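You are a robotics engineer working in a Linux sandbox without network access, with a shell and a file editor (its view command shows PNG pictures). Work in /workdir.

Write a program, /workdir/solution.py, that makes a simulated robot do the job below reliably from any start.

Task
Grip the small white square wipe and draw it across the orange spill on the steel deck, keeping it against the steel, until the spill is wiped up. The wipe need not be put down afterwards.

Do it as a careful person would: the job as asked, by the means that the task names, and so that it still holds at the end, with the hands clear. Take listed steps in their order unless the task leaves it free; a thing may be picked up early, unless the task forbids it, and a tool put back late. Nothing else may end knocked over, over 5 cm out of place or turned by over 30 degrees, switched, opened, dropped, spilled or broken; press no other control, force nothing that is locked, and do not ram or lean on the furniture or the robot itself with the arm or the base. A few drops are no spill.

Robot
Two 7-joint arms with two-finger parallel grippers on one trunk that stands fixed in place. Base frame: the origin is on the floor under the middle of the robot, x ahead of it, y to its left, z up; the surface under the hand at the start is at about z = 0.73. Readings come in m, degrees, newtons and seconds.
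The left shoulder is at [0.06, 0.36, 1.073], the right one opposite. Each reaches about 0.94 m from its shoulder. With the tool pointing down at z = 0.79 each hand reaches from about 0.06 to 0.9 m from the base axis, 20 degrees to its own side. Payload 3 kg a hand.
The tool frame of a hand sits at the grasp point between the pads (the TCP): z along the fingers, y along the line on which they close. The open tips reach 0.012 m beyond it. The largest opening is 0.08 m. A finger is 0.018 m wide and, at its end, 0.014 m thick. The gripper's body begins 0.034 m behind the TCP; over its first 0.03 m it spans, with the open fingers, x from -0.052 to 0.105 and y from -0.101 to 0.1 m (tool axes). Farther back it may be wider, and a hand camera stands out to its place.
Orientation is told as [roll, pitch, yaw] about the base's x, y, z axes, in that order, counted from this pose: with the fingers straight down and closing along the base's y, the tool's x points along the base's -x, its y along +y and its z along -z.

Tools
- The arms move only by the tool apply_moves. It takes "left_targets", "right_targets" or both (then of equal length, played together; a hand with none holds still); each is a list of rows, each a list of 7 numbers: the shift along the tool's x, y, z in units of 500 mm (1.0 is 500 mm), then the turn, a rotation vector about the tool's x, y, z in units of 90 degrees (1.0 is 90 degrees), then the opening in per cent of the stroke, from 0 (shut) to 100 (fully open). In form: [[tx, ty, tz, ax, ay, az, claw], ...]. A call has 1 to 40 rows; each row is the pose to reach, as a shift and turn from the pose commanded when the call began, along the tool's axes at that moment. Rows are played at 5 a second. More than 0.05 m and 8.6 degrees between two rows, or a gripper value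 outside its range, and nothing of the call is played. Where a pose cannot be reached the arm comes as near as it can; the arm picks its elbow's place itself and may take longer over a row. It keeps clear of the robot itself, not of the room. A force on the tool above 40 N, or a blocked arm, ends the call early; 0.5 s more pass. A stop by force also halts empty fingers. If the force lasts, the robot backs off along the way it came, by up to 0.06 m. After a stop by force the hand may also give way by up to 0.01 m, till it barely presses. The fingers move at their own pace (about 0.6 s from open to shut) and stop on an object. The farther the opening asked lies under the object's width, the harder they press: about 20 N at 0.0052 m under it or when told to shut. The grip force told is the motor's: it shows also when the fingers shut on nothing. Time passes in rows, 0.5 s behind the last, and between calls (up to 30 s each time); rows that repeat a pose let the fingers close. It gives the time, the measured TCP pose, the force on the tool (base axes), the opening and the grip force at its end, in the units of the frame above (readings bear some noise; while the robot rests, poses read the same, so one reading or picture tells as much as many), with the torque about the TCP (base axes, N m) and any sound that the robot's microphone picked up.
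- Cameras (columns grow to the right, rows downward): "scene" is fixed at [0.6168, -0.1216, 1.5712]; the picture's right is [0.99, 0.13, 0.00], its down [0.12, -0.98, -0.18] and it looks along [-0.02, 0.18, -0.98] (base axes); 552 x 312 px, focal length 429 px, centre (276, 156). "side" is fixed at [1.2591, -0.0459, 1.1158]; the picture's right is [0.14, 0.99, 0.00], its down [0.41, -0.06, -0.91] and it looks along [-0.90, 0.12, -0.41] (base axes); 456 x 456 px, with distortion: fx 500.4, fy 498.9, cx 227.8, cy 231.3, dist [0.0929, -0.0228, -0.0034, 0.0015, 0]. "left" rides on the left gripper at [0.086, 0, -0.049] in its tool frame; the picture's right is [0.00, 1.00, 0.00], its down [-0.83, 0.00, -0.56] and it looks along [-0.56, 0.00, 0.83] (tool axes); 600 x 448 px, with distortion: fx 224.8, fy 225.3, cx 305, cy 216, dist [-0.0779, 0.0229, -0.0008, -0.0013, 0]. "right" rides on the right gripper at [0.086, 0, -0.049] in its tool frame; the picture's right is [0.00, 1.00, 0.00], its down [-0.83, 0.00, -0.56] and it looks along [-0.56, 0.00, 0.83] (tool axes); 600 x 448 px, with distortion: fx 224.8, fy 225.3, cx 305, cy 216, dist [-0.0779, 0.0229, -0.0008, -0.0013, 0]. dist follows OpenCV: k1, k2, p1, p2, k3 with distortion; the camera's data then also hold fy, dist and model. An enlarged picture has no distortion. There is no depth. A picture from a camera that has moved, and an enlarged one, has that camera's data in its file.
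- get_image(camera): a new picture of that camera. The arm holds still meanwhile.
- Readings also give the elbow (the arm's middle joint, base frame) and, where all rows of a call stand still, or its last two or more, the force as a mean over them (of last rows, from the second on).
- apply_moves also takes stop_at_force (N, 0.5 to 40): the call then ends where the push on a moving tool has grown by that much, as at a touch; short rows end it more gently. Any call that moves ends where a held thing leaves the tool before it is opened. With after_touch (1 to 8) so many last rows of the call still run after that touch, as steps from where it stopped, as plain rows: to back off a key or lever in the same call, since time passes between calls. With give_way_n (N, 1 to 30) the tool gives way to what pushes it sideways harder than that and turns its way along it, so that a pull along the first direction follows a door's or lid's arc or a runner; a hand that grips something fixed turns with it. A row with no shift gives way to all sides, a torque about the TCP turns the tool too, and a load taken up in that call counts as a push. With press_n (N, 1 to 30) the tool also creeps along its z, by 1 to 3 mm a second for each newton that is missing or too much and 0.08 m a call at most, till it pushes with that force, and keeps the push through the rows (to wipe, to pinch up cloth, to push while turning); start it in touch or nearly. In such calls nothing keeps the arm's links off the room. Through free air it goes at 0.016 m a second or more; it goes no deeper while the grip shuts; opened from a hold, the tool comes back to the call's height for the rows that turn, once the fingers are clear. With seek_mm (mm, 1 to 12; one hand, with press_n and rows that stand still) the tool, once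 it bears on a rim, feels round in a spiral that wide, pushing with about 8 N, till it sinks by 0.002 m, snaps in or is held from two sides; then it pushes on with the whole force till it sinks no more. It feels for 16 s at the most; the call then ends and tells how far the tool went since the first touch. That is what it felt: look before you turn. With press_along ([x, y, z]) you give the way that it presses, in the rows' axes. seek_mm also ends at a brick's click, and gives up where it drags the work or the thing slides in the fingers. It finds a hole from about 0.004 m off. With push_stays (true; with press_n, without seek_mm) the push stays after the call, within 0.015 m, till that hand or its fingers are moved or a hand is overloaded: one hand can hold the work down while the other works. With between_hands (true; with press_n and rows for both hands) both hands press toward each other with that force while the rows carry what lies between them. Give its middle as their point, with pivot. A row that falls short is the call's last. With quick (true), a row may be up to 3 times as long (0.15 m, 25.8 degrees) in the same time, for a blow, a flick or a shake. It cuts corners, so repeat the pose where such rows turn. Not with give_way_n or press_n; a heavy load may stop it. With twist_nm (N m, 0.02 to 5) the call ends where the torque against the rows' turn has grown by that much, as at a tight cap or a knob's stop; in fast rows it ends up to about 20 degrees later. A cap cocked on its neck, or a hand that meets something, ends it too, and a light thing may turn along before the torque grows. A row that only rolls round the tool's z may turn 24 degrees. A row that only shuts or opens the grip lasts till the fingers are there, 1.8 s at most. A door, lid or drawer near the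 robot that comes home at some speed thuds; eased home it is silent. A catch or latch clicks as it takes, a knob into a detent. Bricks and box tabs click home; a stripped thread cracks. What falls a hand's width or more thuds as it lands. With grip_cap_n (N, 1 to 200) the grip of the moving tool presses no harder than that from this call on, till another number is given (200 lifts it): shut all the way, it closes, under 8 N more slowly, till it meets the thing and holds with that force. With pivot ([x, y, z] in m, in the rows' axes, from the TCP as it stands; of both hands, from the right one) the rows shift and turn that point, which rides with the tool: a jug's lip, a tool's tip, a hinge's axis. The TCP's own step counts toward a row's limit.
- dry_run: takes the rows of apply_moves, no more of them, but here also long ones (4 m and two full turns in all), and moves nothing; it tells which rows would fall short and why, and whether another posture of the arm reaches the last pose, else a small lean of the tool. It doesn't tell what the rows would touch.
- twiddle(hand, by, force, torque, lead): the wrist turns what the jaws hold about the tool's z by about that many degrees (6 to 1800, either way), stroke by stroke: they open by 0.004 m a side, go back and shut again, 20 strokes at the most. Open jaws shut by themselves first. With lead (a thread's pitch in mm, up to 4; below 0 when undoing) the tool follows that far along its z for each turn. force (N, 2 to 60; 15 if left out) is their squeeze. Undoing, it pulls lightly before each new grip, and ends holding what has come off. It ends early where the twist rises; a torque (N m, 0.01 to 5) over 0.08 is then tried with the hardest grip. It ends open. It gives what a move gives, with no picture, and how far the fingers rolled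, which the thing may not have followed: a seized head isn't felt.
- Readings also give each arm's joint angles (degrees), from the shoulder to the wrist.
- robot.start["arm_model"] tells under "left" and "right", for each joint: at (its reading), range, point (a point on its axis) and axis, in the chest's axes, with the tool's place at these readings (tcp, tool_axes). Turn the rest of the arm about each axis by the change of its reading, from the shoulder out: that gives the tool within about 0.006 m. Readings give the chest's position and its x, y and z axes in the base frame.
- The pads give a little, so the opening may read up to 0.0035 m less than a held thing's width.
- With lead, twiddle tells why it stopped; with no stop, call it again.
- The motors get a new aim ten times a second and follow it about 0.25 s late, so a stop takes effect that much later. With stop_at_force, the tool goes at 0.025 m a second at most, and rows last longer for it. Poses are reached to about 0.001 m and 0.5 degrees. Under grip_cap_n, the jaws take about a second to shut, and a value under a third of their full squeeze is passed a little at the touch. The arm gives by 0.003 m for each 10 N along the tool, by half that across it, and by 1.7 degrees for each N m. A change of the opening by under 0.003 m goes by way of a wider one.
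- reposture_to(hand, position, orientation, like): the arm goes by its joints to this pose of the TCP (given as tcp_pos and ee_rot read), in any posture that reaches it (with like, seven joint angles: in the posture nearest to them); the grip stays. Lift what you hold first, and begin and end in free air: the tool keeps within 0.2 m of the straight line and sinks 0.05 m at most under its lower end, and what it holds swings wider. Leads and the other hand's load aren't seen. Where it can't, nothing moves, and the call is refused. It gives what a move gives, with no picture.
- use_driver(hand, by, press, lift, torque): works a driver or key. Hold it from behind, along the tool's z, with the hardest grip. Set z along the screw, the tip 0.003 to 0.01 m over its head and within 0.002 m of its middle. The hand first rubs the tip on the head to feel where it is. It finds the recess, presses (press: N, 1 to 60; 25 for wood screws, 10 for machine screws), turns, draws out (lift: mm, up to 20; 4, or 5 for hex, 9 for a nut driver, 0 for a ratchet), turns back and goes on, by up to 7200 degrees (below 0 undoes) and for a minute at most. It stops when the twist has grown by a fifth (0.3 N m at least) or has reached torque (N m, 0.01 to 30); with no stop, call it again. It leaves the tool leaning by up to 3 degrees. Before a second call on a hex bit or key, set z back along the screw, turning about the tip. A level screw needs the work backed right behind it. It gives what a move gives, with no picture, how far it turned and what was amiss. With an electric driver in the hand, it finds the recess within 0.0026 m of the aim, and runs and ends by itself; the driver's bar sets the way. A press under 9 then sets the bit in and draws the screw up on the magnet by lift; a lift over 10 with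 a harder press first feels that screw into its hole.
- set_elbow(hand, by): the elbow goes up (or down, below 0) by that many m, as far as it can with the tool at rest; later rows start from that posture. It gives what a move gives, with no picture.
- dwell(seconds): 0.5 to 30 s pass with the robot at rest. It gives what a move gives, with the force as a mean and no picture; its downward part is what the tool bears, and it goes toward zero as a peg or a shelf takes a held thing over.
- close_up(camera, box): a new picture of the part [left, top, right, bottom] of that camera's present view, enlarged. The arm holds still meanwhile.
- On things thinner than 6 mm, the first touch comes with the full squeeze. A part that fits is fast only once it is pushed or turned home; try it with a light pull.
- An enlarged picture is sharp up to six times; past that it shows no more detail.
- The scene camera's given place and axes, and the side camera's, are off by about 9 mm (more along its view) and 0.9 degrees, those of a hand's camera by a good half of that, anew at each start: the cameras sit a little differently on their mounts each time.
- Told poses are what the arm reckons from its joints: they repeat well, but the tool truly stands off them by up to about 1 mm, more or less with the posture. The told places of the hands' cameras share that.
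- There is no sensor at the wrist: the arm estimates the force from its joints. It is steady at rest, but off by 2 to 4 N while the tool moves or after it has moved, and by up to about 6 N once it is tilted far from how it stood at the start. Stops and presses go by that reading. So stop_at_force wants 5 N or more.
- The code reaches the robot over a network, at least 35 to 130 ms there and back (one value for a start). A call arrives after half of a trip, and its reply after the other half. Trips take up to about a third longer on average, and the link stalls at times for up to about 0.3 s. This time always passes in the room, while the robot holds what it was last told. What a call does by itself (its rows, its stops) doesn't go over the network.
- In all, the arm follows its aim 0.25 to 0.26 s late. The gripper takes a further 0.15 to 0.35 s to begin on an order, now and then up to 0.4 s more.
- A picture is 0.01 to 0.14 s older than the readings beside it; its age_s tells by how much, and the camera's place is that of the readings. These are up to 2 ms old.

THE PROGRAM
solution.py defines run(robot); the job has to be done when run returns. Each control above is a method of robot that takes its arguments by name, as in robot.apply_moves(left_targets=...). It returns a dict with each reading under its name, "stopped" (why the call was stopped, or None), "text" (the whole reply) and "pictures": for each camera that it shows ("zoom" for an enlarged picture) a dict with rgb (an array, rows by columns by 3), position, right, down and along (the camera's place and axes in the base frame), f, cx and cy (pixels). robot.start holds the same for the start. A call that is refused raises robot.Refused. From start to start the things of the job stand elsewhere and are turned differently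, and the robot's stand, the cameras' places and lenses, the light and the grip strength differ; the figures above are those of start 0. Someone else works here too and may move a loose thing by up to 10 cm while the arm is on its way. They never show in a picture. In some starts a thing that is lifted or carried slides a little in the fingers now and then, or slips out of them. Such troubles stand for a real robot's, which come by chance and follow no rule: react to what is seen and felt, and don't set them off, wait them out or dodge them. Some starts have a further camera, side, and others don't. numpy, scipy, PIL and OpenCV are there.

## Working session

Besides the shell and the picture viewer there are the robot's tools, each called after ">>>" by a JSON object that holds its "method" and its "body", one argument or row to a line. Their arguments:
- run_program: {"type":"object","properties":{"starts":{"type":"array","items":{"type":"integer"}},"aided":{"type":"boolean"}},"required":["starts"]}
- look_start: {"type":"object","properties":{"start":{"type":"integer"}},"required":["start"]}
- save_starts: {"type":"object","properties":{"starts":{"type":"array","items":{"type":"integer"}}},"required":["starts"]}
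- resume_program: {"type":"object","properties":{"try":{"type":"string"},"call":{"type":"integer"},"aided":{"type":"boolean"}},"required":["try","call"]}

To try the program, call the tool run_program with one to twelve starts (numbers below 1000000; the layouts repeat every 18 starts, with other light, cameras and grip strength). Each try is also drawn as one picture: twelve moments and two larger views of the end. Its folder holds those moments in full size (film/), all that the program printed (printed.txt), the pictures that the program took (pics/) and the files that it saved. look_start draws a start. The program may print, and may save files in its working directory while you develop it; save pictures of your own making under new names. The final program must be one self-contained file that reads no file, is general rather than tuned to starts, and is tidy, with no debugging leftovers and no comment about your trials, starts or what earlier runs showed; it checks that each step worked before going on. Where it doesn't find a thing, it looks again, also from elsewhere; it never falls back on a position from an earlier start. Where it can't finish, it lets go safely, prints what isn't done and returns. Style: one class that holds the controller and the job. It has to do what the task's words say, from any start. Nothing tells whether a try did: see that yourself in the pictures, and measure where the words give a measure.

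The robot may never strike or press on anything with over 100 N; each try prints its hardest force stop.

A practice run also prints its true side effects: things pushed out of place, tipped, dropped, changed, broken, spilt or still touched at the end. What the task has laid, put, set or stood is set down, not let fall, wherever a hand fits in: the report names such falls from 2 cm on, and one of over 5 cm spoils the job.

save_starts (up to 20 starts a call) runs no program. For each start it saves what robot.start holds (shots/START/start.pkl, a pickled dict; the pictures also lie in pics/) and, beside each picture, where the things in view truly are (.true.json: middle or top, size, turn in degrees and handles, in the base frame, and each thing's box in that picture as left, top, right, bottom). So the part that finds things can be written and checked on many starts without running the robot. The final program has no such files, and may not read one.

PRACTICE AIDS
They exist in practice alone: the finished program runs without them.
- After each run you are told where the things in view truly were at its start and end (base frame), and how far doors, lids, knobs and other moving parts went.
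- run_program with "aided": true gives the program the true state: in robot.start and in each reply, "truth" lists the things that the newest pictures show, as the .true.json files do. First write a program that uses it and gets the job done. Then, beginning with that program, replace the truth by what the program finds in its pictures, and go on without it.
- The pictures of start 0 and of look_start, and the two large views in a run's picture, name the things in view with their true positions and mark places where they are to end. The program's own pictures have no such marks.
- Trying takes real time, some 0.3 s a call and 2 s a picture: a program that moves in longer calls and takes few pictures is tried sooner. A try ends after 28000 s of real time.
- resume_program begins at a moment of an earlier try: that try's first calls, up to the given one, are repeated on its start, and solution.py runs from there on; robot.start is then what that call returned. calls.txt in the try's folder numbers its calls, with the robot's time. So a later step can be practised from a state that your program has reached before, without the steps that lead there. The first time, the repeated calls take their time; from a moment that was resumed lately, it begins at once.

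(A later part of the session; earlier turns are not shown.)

>>> {"method": "run_program", "body": {
  "starts": [1006,2016,3035,4046,5053,6062,7071,8080,9089,10098]
}}

```text
start 1006: the program ran to its end; ended at 100 s after 42 calls; force stops 0; side effects: none; picture: runs/008_start1006/film.png
truly, at the start (base frame, m): lint-free wipe middle [0.775, 0.037, 0.731], its own corners [[0.702, 0.116, 0.731], [0.698, -0.032, 0.732], [0.845, -0.039, 0.731], [0.849, 0.108, 0.731]], 100% lying open; pipette comb middle [0.75, 0.29, 0.815], turned -90.0 degrees; glass tube middle [0.75, -0.286, 0.788], turned -90.0 degrees; glass tube middle [0.75, -0.358, 0.788], turned -90.0 degrees; digital scale tare button middle [0.729, 0.495, 0.749], slid to -0.0 (shut 0.0, open 0.002); glass tube middle [0.903, -0.176, 1.01], turned -90.0 degrees; glass tube middle [0.903, -0.205, 1.01], turned -90.0 degrees; glass tube middle [0.903, -0.148, 1.01], turned -90.0 degrees; glass tube middle [0.903, -0.233, 1.01], turned -90.0 degrees; glass tube middle [0.903, -0.262, 1.01], turned -90.0 degrees; glass tube middle [0.903, -0.29, 1.01], turned -90.0 degrees; glass tube middle [0.903, -0.318, 1.01], turned -90.0 degrees; blue tube stand middle [0.75, -0.36, 0.755], turned -90.0 degrees; hex key middle [0.835, -0.15, 0.732], turned -70.0 degrees; glass tube middle [0.905, -0.4, 0.955], turned -90.0 degrees; digital scale middle [0.815, 0.55, 0.739], turned -90.0 degrees
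truly, at the end (base frame, m): lint-free wipe middle [0.56, 0.163, 0.739], its own corners [[0.493, 0.221, 0.731], [0.51, 0.143, 0.731], [0.639, 0.123, 0.731], [0.584, 0.172, 0.731]], 35% lying open; glass tube middle [0.75, -0.358, 0.788], turned -90.0 degrees; pipette comb middle [0.75, 0.29, 0.815], turned -90.0 degrees; glass tube middle [0.75, -0.286, 0.788], turned -90.0 degrees; digital scale tare button middle [0.729, 0.495, 0.749], slid to -0.0 (shut 0.0, open 0.002); blue tube stand middle [0.75, -0.36, 0.755], turned -90.0 degrees; reject pot middle [0.765, -0.6, 0.773], turned -90.0 degrees; glass tube middle [0.905, -0.4, 0.955], turned -90.0 degrees; glass tube middle [0.905, -0.428, 0.955], turned -90.0 degrees; glass tube middle [0.905, -0.457, 0.955], turned -90.0 degrees
truly, parts that move: digital scale tare button slides from 0 (shut) to 2 (open) mm: -0 at the start, -0 to -0 on the way, -0 at the end; far left machine door turns from 0 (shut) to 100 (open) degrees: 0 at the start, 0 to 0 on the way, 0 at the end; middle left machine door turns from 0 (shut) to 100 (open) degrees: 0 at the start, 0 to 0 on the way, 0 at the end
The spill is wiped up.

start 2016: the program ran to its end; ended at 103 s after 42 calls; force stops 0; side effects: none; picture: runs/008_start2016/film.png
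truly, at the start (base frame, m): lint-free wipe middle [0.825, 0.037, 0.731], its own corners [[0.752, 0.116, 0.731], [0.748, -0.031, 0.732], [0.895, -0.039, 0.731], [0.899, 0.108, 0.731]], 100% lying open; hex key middle [0.734, -0.15, 0.732], turned -70.0 degrees; pipette comb middle [0.8, 0.29, 0.815], turned -90.0 degrees; glass tube middle [0.8, -0.286, 0.788], turned -90.0 degrees; glass tube middle [0.8, -0.358, 0.788], turned -90.0 degrees; blue tube stand middle [0.8, -0.36, 0.755], turned -90.0 degrees
truly, at the end (base frame, m): lint-free wipe middle [0.637, 0.172, 0.736], its own corners [[0.551, 0.212, 0.731], [0.574, 0.145, 0.731], [0.717, 0.132, 0.731], [0.668, 0.166, 0.731]], 45% lying open; glass tube middle [0.8, -0.358, 0.788], turned -90.0 degrees; pipette comb middle [0.8, 0.29, 0.815], turned -90.0 degrees; glass tube middle [0.8, -0.286, 0.788], turned -90.0 degrees; blue tube stand middle [0.8, -0.36, 0.755], turned -90.0 degrees
truly, parts that move: far left machine door turns from 0 (shut) to 100 (open) degrees: 0 at the start, 0 to 0 on the way, 0 at the end; middle left machine door turns from 0 (shut) to 100 (open) degrees: 0 at the start, 0 to 0 on the way, 0 at the end
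The spill is wiped up.

start 3035: the program ran to its end; ended at 100 s after 42 calls; force stops 0; side effects: none; picture: runs/008_start3035/film.png
truly, at the start (base frame, m): lint-free wipe middle [0.775, 0.087, 0.731], its own corners [[0.702, 0.166, 0.731], [0.698, 0.019, 0.732], [0.845, 0.011, 0.731], [0.849, 0.158, 0.731]], 100% lying open; pipette comb middle [0.75, 0.34, 0.815], turned -90.0 degrees; glass tube middle [0.75, -0.236, 0.788], turned -90.0 degrees; glass tube middle [0.75, -0.308, 0.788], turned -90.0 degrees; digital scale tare button middle [0.729, 0.545, 0.749], slid to -0.0 (shut 0.0, open 0.002); blue tube stand middle [0.75, -0.31, 0.755], turned -90.0 degrees; glass tube middle [0.905, -0.35, 0.955], turned -90.0 degrees; glass tube middle [0.905, -0.378, 0.955], turned -90.0 degrees; digital scale middle [0.815, 0.6, 0.739], turned -90.0 degrees; glass tube middle [0.936, -0.35, 0.955], turned -90.0 degrees; hex key middle [0.904, -0.1, 0.732], turned -70.0 degrees; glass tube middle [0.936, -0.378, 0.955], turned -90.0 degrees; plate carrier middle [0.981, -0.309, 0.968], turned to 0.0 degrees (shut 0.0, open 180.0); glass tube middle [0.966, -0.35, 0.955], turned -90.0 degrees
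truly, at the end (base frame, m): lint-free wipe middle [0.561, 0.247, 0.738], its own corners [[0.496, 0.206, 0.731], [0.53, 0.188, 0.732], [0.645, 0.257, 0.733], [0.572, 0.317, 0.731]], 47% lying open; pipette comb middle [0.75, 0.34, 0.815], turned -90.0 degrees; glass tube middle [0.75, -0.308, 0.788], turned -90.0 degrees; digital scale tare button middle [0.729, 0.545, 0.749], slid to -0.0 (shut 0.0, open 0.002); glass tube middle [0.75, -0.236, 0.788], turned -90.0 degrees; blue tube stand middle [0.75, -0.31, 0.755], turned -90.0 degrees; reject pot middle [0.765, -0.55, 0.773], turned -90.0 degrees; glass tube middle [0.905, -0.407, 0.955], turned -90.0 degrees; glass tube middle [0.905, -0.435, 0.955], turned -90.0 degrees; glass tube middle [0.905, -0.378, 0.955], turned -90.0 degrees; glass tube middle [0.905, -0.463, 0.955], turned -90.0 degrees
truly, parts that move: digital scale tare button slides from 0 (shut) to 2 (open) mm: -0 at the start, -0 to -0 on the way, -0 at the end; plate carrier turns from 0 (shut) to 180 (open) degrees: 0 at the start, 0 to 0 on the way, 0 at the end; lift column slides from 0 (shut) to 120 (open) mm: -0 at the start, -0 to -0 on the way, -0 at the end; far left machine door turns from 0 (shut) to 100 (open) degrees: 0 at the start, 0 to 0 on the way, 0 at the end; middle left machine door turns from 0 (shut) to 100 (open) degrees: 0 at the start, 0 to 0 on the way, 0 at the end
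The spill is wiped up.

start 4046: the program ran to its end; ended at 100 s after 42 calls; force stops 0; side effects: none; picture: runs/008_start4046/film.png
truly, at the start (base frame, m): lint-free wipe middle [0.775, 0.037, 0.731], its own corners [[0.702, 0.116, 0.731], [0.698, -0.032, 0.732], [0.845, -0.039, 0.731], [0.849, 0.108, 0.731]], 100% lying open; pipette comb middle [0.75, 0.29, 0.815], turned -90.0 degrees; glass tube middle [0.75, -0.286, 0.788], turned -90.0 degrees; glass tube middle [0.75, -0.358, 0.788], turned -90.0 degrees; blue tube stand middle [0.75, -0.36, 0.755], turned -90.0 degrees; digital scale tare button middle [0.729, 0.495, 0.749], slid to -0.0 (shut 0.0, open 0.002); glass tube middle [0.903, -0.233, 1.01], turned -90.0 degrees; glass tube middle [0.903, -0.205, 1.01], turned -90.0 degrees; glass tube middle [0.903, -0.176, 1.01], turned -90.0 degrees; glass tube middle [0.903, -0.148, 1.01], turned -90.0 degrees; digital scale middle [0.815, 0.55, 0.739], turned -90.0 degrees; hex key middle [0.905, -0.15, 0.732], turned -70.0 degrees; reject pot middle [0.765, -0.6, 0.773], turned -90.0 degrees; multiwell plate middle [0.981, -0.233, 0.989], turned -90.0 degrees; plate carrier middle [0.981, -0.359, 0.968], turned to 0.0 degrees (shut 0.0, open 180.0); lift column middle [0.981, -0.359, 0.72], slid to -0.0 (shut 0.0, open 0.12)
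truly, at the end (base frame, m): lint-free wipe middle [0.565, 0.159, 0.738], its own corners [[0.524, 0.227, 0.731], [0.521, 0.132, 0.731], [0.639, 0.111, 0.731], [0.594, 0.162, 0.731]], 41% lying open; glass tube middle [0.75, -0.358, 0.788], turned -90.0 degrees; pipette comb middle [0.75, 0.29, 0.815], turned -90.0 degrees; glass tube middle [0.75, -0.286, 0.788], turned -90.0 degrees; digital scale tare button middle [0.729, 0.495, 0.749], slid to -0.0 (shut 0.0, open 0.002); blue tube stand middle [0.75, -0.36, 0.755], turned -90.0 degrees; reject pot middle [0.765, -0.6, 0.773], turned -90.0 degrees; glass tube middle [0.905, -0.4, 0.955], turned -90.0 degrees; glass tube middle [0.905, -0.428, 0.955], turned -90.0 degrees; glass tube middle [0.905, -0.457, 0.955], turned -90.0 degrees
truly, parts that move: digital scale tare button slides from 0 (shut) to 2 (open) mm: -0 at the start, -0 to -0 on the way, -0 at the end; plate carrier turns from 0 (shut) to 180 (open) degrees: 0 at the start, 0 to 0 on the way, 0 at the end; lift column slides from 0 (shut) to 120 (open) mm: -0 at the start, -0 to -0 on the way, -0 at the end; far left machine door turns from 0 (shut) to 100 (open) degrees: 0 at the start, 0 to 0 on the way, 0 at the end
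The spill is wiped up.

start 5053: the program ran to its end; ended at 103 s after 42 calls; force stops 0; side effects: none; picture: runs/008_start5053/film.png
truly, at the start (base frame, m): lint-free wipe middle [0.775, 0.087, 0.731], its own corners [[0.702, 0.166, 0.731], [0.698, 0.018, 0.732], [0.845, 0.011, 0.731], [0.849, 0.158, 0.731]], 100% lying open; glass tube middle [0.75, -0.236, 0.788], turned -90.0 degrees; glass tube middle [0.75, -0.308, 0.788], turned -90.0 degrees; hex key middle [0.688, -0.1, 0.732], turned -70.0 degrees; pipette comb middle [0.75, 0.34, 0.815], turned -90.0 degrees; blue tube stand middle [0.75, -0.31, 0.755], turned -90.0 degrees; glass tube middle [0.903, -0.24, 1.01], turned -90.0 degrees; glass tube middle [0.903, -0.212, 1.01], turned -90.0 degrees; glass tube middle [0.903, -0.268, 1.01], turned -90.0 degrees; glass tube middle [0.903, -0.183, 1.01], turned -90.0 degrees; glass tube middle [0.903, -0.155, 1.01], turned -90.0 degrees; glass tube middle [0.905, -0.35, 0.955], turned -90.0 degrees; glass tube middle [0.903, -0.126, 1.01], turned -90.0 degrees; glass tube middle [0.903, -0.098, 1.01], turned -90.0 degrees; glass tube middle [0.905, -0.378, 0.955], turned -90.0 degrees; glass tube middle [0.905, -0.407, 0.955], turned -90.0 degrees
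truly, at the end (base frame, m): lint-free wipe middle [0.564, 0.243, 0.738], its own corners [[0.493, 0.215, 0.732], [0.507, 0.21, 0.731], [0.648, 0.223, 0.731], [0.568, 0.308, 0.731]], 45% lying open; pipette comb middle [0.75, 0.34, 0.815], turned -90.0 degrees; glass tube middle [0.75, -0.308, 0.788], turned -90.0 degrees; glass tube middle [0.75, -0.236, 0.788], turned -90.0 degrees; blue tube stand middle [0.75, -0.31, 0.755], turned -90.0 degrees; reject pot middle [0.765, -0.55, 0.773], turned -90.0 degrees; glass tube middle [0.905, -0.407, 0.955], turned -90.0 degrees; glass tube middle [0.905, -0.435, 0.955], turned -90.0 degrees; glass tube middle [0.905, -0.378, 0.955], turned -90.0 degrees; glass tube middle [0.905, -0.464, 0.955], turned -90.0 degrees; glass tube middle [0.905, -0.35, 0.955], turned -90.0 degrees
truly, parts that move: digital scale tare button slides from 0 (shut) to 2 (open) mm: -0 at the start, -0 to -0 on the way, -0 at the end; far left machine door turns from 0 (shut) to 100 (open) degrees: 0 at the start, 0 to 0 on the way, 0 at the end; middle left machine door turns from 0 (shut) to 100 (open) degrees: 0 at the start, 0 to 0 on the way, 0 at the end
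The spill is wiped up.

start 6062: the program ran to its end; ended at 100 s after 42 calls; force stops 0; side effects: none; picture: runs/008_start6062/film.png
truly, at the start (base frame, m): lint-free wipe middle [0.775, 0.037, 0.731], its own corners [[0.702, 0.116, 0.731], [0.698, -0.031, 0.732], [0.845, -0.039, 0.731], [0.849, 0.108, 0.731]], 100% lying open; glass tube middle [0.75, -0.286, 0.788], turned -90.0 degrees; pipette comb middle [0.75, 0.29, 0.815], turned -90.0 degrees; glass tube middle [0.75, -0.358, 0.788], turned -90.0 degrees; blue tube stand middle [0.75, -0.36, 0.755], turned -90.0 degrees; glass tube middle [0.903, -0.233, 1.01], turned -90.0 degrees; glass tube middle [0.903, -0.205, 1.01], turned -90.0 degrees; glass tube middle [0.903, -0.176, 1.01], turned -90.0 degrees; glass tube middle [0.903, -0.148, 1.01], turned -90.0 degrees; glass tube middle [0.905, -0.4, 0.955], turned -90.0 degrees; glass tube middle [0.905, -0.428, 0.955], turned -90.0 degrees; glass tube middle [0.905, -0.457, 0.955], turned -90.0 degrees; digital scale tare button middle [0.729, 0.495, 0.749], slid to -0.0 (shut 0.0, open 0.002); glass tube middle [0.936, -0.4, 0.955], turned -90.0 degrees
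truly, at the end (base frame, m): lint-free wipe middle [0.571, 0.186, 0.738], its own corners [[0.494, 0.231, 0.731], [0.537, 0.145, 0.731], [0.642, 0.132, 0.731], [0.596, 0.23, 0.731]], 43% lying open; glass tube middle [0.75, -0.358, 0.788], turned -90.0 degrees; pipette comb middle [0.75, 0.29, 0.815], turned -90.0 degrees; glass tube middle [0.75, -0.286, 0.788], turned -90.0 degrees; digital scale tare button middle [0.729, 0.495, 0.749], slid to -0.0 (shut 0.0, open 0.002); blue tube stand middle [0.75, -0.36, 0.755], turned -90.0 degrees; reject pot middle [0.765, -0.6, 0.773], turned -90.0 degrees; spray bottle trigger middle [0.736, 0.753, 0.955], turned to -0.0 degrees (shut 0.0, open 20.0); glass tube middle [0.905, -0.4, 0.955], turned -90.0 degrees; glass tube middle [0.905, -0.428, 0.955], turned -90.0 degrees; glass tube middle [0.905, -0.457, 0.955], turned -90.0 degrees
truly, parts that move: digital scale tare button slides from 0 (shut) to 2 (open) mm: -0 at the start, -0 to -0 on the way, -0 at the end; far left machine door turns from 0 (shut) to 100 (open) degrees: 0 at the start, 0 to 0 on the way, 0 at the end; middle left machine door turns from 0 (shut) to 100 (open) degrees: 0 at the start, 0 to 0 on the way, 0 at the end; spray bottle trigger turns from 0 (shut) to 20 (open) degrees: -0 at the start, -0 to -0 on the way, -0 at the end
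The spill is wiped up.

start 7071: the program ran to its end; ended at 103 s after 42 calls; force stops 0; side effects: none; picture: runs/008_start7071/film.png
truly, at the start (base frame, m): lint-free wipe middle [0.825, 0.037, 0.731], its own corners [[0.752, 0.116, 0.731], [0.748, -0.031, 0.732], [0.895, -0.039, 0.731], [0.899, 0.108, 0.731]], 100% lying open; pipette comb middle [0.8, 0.29, 0.815], turned -90.0 degrees; hex key middle [0.727, -0.15, 0.732], turned -70.0 degrees; glass tube middle [0.8, -0.286, 0.788], turned -90.0 degrees; glass tube middle [0.8, -0.358, 0.788], turned -90.0 degrees; blue tube stand middle [0.8, -0.36, 0.755], turned -90.0 degrees; digital scale tare button middle [0.779, 0.495, 0.749], slid to -0.0 (shut 0.0, open 0.002)
truly, at the end (base frame, m): lint-free wipe middle [0.646, 0.186, 0.736], its own corners [[0.557, 0.21, 0.731], [0.59, 0.147, 0.731], [0.734, 0.152, 0.731], [0.679, 0.213, 0.731]], 48% lying open; glass tube middle [0.8, -0.358, 0.788], turned -90.0 degrees; pipette comb middle [0.8, 0.29, 0.815], turned -90.0 degrees; digital scale tare button middle [0.779, 0.495, 0.749], slid to -0.0 (shut 0.0, open 0.002); glass tube middle [0.8, -0.286, 0.788], turned -90.0 degrees; blue tube stand middle [0.8, -0.36, 0.755], turned -90.0 degrees; hex key middle [0.728, -0.154, 0.732], turned -69.0 degrees
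truly, parts that move: digital scale tare button slides from 0 (shut) to 2 (open) mm: -0 at the start, -0 to -0 on the way, -0 at the end; far left machine door turns from 0 (shut) to 100 (open) degrees: 0 at the start, 0 to 0 on the way, 0 at the end; middle left machine door turns from 0 (shut) to 100 (open) degrees: 0 at the start, 0 to 0 on the way, 0 at the end
The spill is wiped up.

start 8080: the program ran to its end; ended at 96 s after 39 calls; force stops 0; side effects: none; picture: runs/008_start8080/film.png
truly, at the start (base frame, m): lint-free wipe middle [0.775, 0.037, 0.731], its own corners [[0.702, 0.116, 0.731], [0.698, -0.032, 0.732], [0.845, -0.039, 0.731], [0.849, 0.108, 0.731]], 100% lying open; pipette comb middle [0.75, 0.29, 0.815], turned -90.0 degrees; glass tube middle [0.75, -0.286, 0.788], turned -90.0 degrees; glass tube middle [0.75, -0.358, 0.788], turned -90.0 degrees; blue tube stand middle [0.75, -0.36, 0.755], turned -90.0 degrees; glass tube middle [0.903, -0.233, 1.01], turned -90.0 degrees; glass tube middle [0.903, -0.262, 1.01], turned -90.0 degrees; glass tube middle [0.903, -0.205, 1.01], turned -90.0 degrees; glass tube middle [0.903, -0.176, 1.01], turned -90.0 degrees; glass tube middle [0.903, -0.148, 1.01], turned -90.0 degrees; hex key middle [0.835, -0.15, 0.732], turned -70.0 degrees; digital scale tare button middle [0.729, 0.495, 0.749], slid to -0.0 (shut 0.0, open 0.002); glass tube middle [0.905, -0.4, 0.955], turned -90.0 degrees; glass tube middle [0.905, -0.428, 0.955], turned -90.0 degrees; glass tube middle [0.935, -0.4, 0.955], turned -90.0 degrees; multiwell plate middle [0.981, -0.233, 0.989], turned -90.0 degrees
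truly, at the end (base frame, m): lint-free wipe middle [0.574, 0.185, 0.738], its own corners [[0.497, 0.225, 0.731], [0.529, 0.145, 0.731], [0.658, 0.181, 0.731], [0.6, 0.161, 0.731]], 41% lying open; glass tube middle [0.75, -0.358, 0.788], turned -90.0 degrees; pipette comb middle [0.75, 0.29, 0.815], turned -90.0 degrees; glass tube middle [0.75, -0.286, 0.788], turned -90.0 degrees; digital scale tare button middle [0.729, 0.495, 0.749], slid to -0.0 (shut 0.0, open 0.002); blue tube stand middle [0.75, -0.36, 0.755], turned -90.0 degrees; reject pot middle [0.765, -0.6, 0.773], turned -90.0 degrees; glass tube middle [0.905, -0.4, 0.955], turned -90.0 degrees; glass tube middle [0.905, -0.428, 0.955], turned -90.0 degrees; glass tube middle [0.905, -0.457, 0.955], turned -90.0 degrees
truly, parts that move: digital scale tare button slides from 0 (shut) to 2 (open) mm: -0 at the start, -0 to -0 on the way, -0 at the end; far left machine door turns from 0 (shut) to 100 (open) degrees: 0 at the start, 0 to 0 on the way, 0 at the end; middle left machine door turns from 0 (shut) to 100 (open) degrees: 0 at the start, 0 to 0 on the way, 0 at the end
The spill is wiped up.

start 9089: the program ran to its end; ended at 108 s after 44 calls; force stops 0; side effects: none; picture: runs/008_start9089/film.png
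truly, at the start (base frame, m): lint-free wipe middle [0.725, 0.037, 0.731], its own corners [[0.652, 0.116, 0.731], [0.648, -0.032, 0.732], [0.795, -0.039, 0.731], [0.799, 0.108, 0.731]], 100% lying open; pipette comb middle [0.7, 0.29, 0.815], turned -90.0 degrees; glass tube middle [0.7, -0.286, 0.788], turned -90.0 degrees; glass tube middle [0.853, -0.176, 1.01], turned -90.0 degrees; glass tube middle [0.853, -0.233, 1.01], turned -90.0 degrees; glass tube middle [0.853, -0.148, 1.01], turned -90.0 degrees; glass tube middle [0.853, -0.262, 1.01], turned -90.0 degrees; glass tube middle [0.853, -0.29, 1.01], turned -90.0 degrees; glass tube middle [0.7, -0.358, 0.788], turned -90.0 degrees; glass tube middle [0.853, -0.318, 1.01], turned -90.0 degrees; blue tube stand middle [0.7, -0.36, 0.755], turned -90.0 degrees; glass tube middle [0.855, -0.4, 0.955], turned -90.0 degrees; multiwell plate middle [0.931, -0.233, 0.989], turned -90.0 degrees; glass tube middle [0.855, -0.428, 0.955], turned -90.0 degrees; glass tube middle [0.885, -0.4, 0.955], turned -90.0 degrees; hex key middle [0.845, -0.15, 0.732], turned -70.0 degrees
truly, at the end (base frame, m): lint-free wipe middle [0.509, 0.157, 0.739], its own corners [[0.461, 0.187, 0.731], [0.481, 0.116, 0.731], [0.583, 0.129, 0.731], [0.543, 0.16, 0.731]], 32% lying open; glass tube middle [0.7, -0.358, 0.788], turned -90.0 degrees; pipette comb middle [0.7, 0.29, 0.815], turned -90.0 degrees; glass tube middle [0.7, -0.286, 0.788], turned -90.0 degrees; blue tube stand middle [0.7, -0.36, 0.755], turned -90.0 degrees; reject pot middle [0.715, -0.6, 0.773], turned -90.0 degrees; glass tube middle [0.855, -0.4, 0.955], turned -90.0 degrees; glass tube middle [0.855, -0.428, 0.955], turned -90.0 degrees;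 glass tube middle [0.855, -0.457, 0.955], turned -90.0 degrees; glass tube middle [0.853, -0.318, 1.01], turned -90.0 degrees; glass tube middle [0.855, -0.485, 0.955], turned -90.0 degrees; glass tube middle [0.855, -0.514, 0.955], turned -90.0 degrees; glass tube middle [0.853, -0.29, 1.01], turned -90.0 degrees; glass tube middle [0.855, -0.542, 0.955], turned -90.0 degrees; glass tube middle [0.853, -0.262, 1.01], turned -90.0 degrees; digital scale middle [0.765, 0.55, 0.739], turned -90.0 degrees
truly, parts that move: digital scale tare button slides from 0 (shut) to 2 (open) mm: -0 at the start, -0 to -0 on the way, -0 at the end; far left machine door turns from 0 (shut) to 100 (open) degrees: 0 at the start, 0 to 0 on the way, 0 at the end; middle left machine door turns from 0 (shut) to 100 (open) degrees: 0 at the start, 0 to 0 on the way, 0 at the end
The spill is wiped up.

start 10098: the program ran to its end; ended at 97 s after 43 calls; force stops 0; side effects: none; picture: runs/008_start10098/film.png
truly, at the start (base frame, m): lint-free wipe middle [0.825, 0.037, 0.731], its own corners [[0.752, 0.116, 0.731], [0.748, -0.032, 0.732], [0.895, -0.039, 0.731], [0.899, 0.108, 0.731]], 100% lying open; pipette comb middle [0.8, 0.29, 0.815], turned -90.0 degrees; hex key middle [0.734, -0.15, 0.732], turned -70.0 degrees; glass tube middle [0.8, -0.286, 0.788], turned -90.0 degrees; glass tube middle [0.8, -0.358, 0.788], turned -90.0 degrees; blue tube stand middle [0.8, -0.36, 0.755], turned -90.0 degrees; digital scale tare button middle [0.779, 0.495, 0.749], slid to -0.0 (shut 0.0, open 0.002)
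truly, at the end (base frame, m): lint-free wipe middle [0.632, 0.183, 0.735], its own corners [[0.55, 0.188, 0.736], [0.568, 0.138, 0.731], [0.714, 0.136, 0.731], [0.641, 0.244, 0.731]], 60% lying open; glass tube middle [0.8, -0.358, 0.788], turned -90.0 degrees; pipette comb middle [0.8, 0.29, 0.815], turned -90.0 degrees; digital scale tare button middle [0.779, 0.495, 0.749], slid to -0.0 (shut 0.0, open 0.002); glass tube middle [0.8, -0.286, 0.788], turned -90.0 degrees; blue tube stand middle [0.8, -0.36, 0.755], turned -90.0 degrees
truly, parts that move: digital scale tare button slides from 0 (shut) to 2 (open) mm: -0 at the start, -0 to -0 on the way, -0 at the end; far left machine door turns from 0 (shut) to 100 (open) degrees: 0 at the start, 0 to 0 on the way, 0 at the end; middle left machine door turns from 0 (shut) to 100 (open) degrees: 0 at the start, 0 to 0 on the way, 0 at the end
The spill is wiped up.
```

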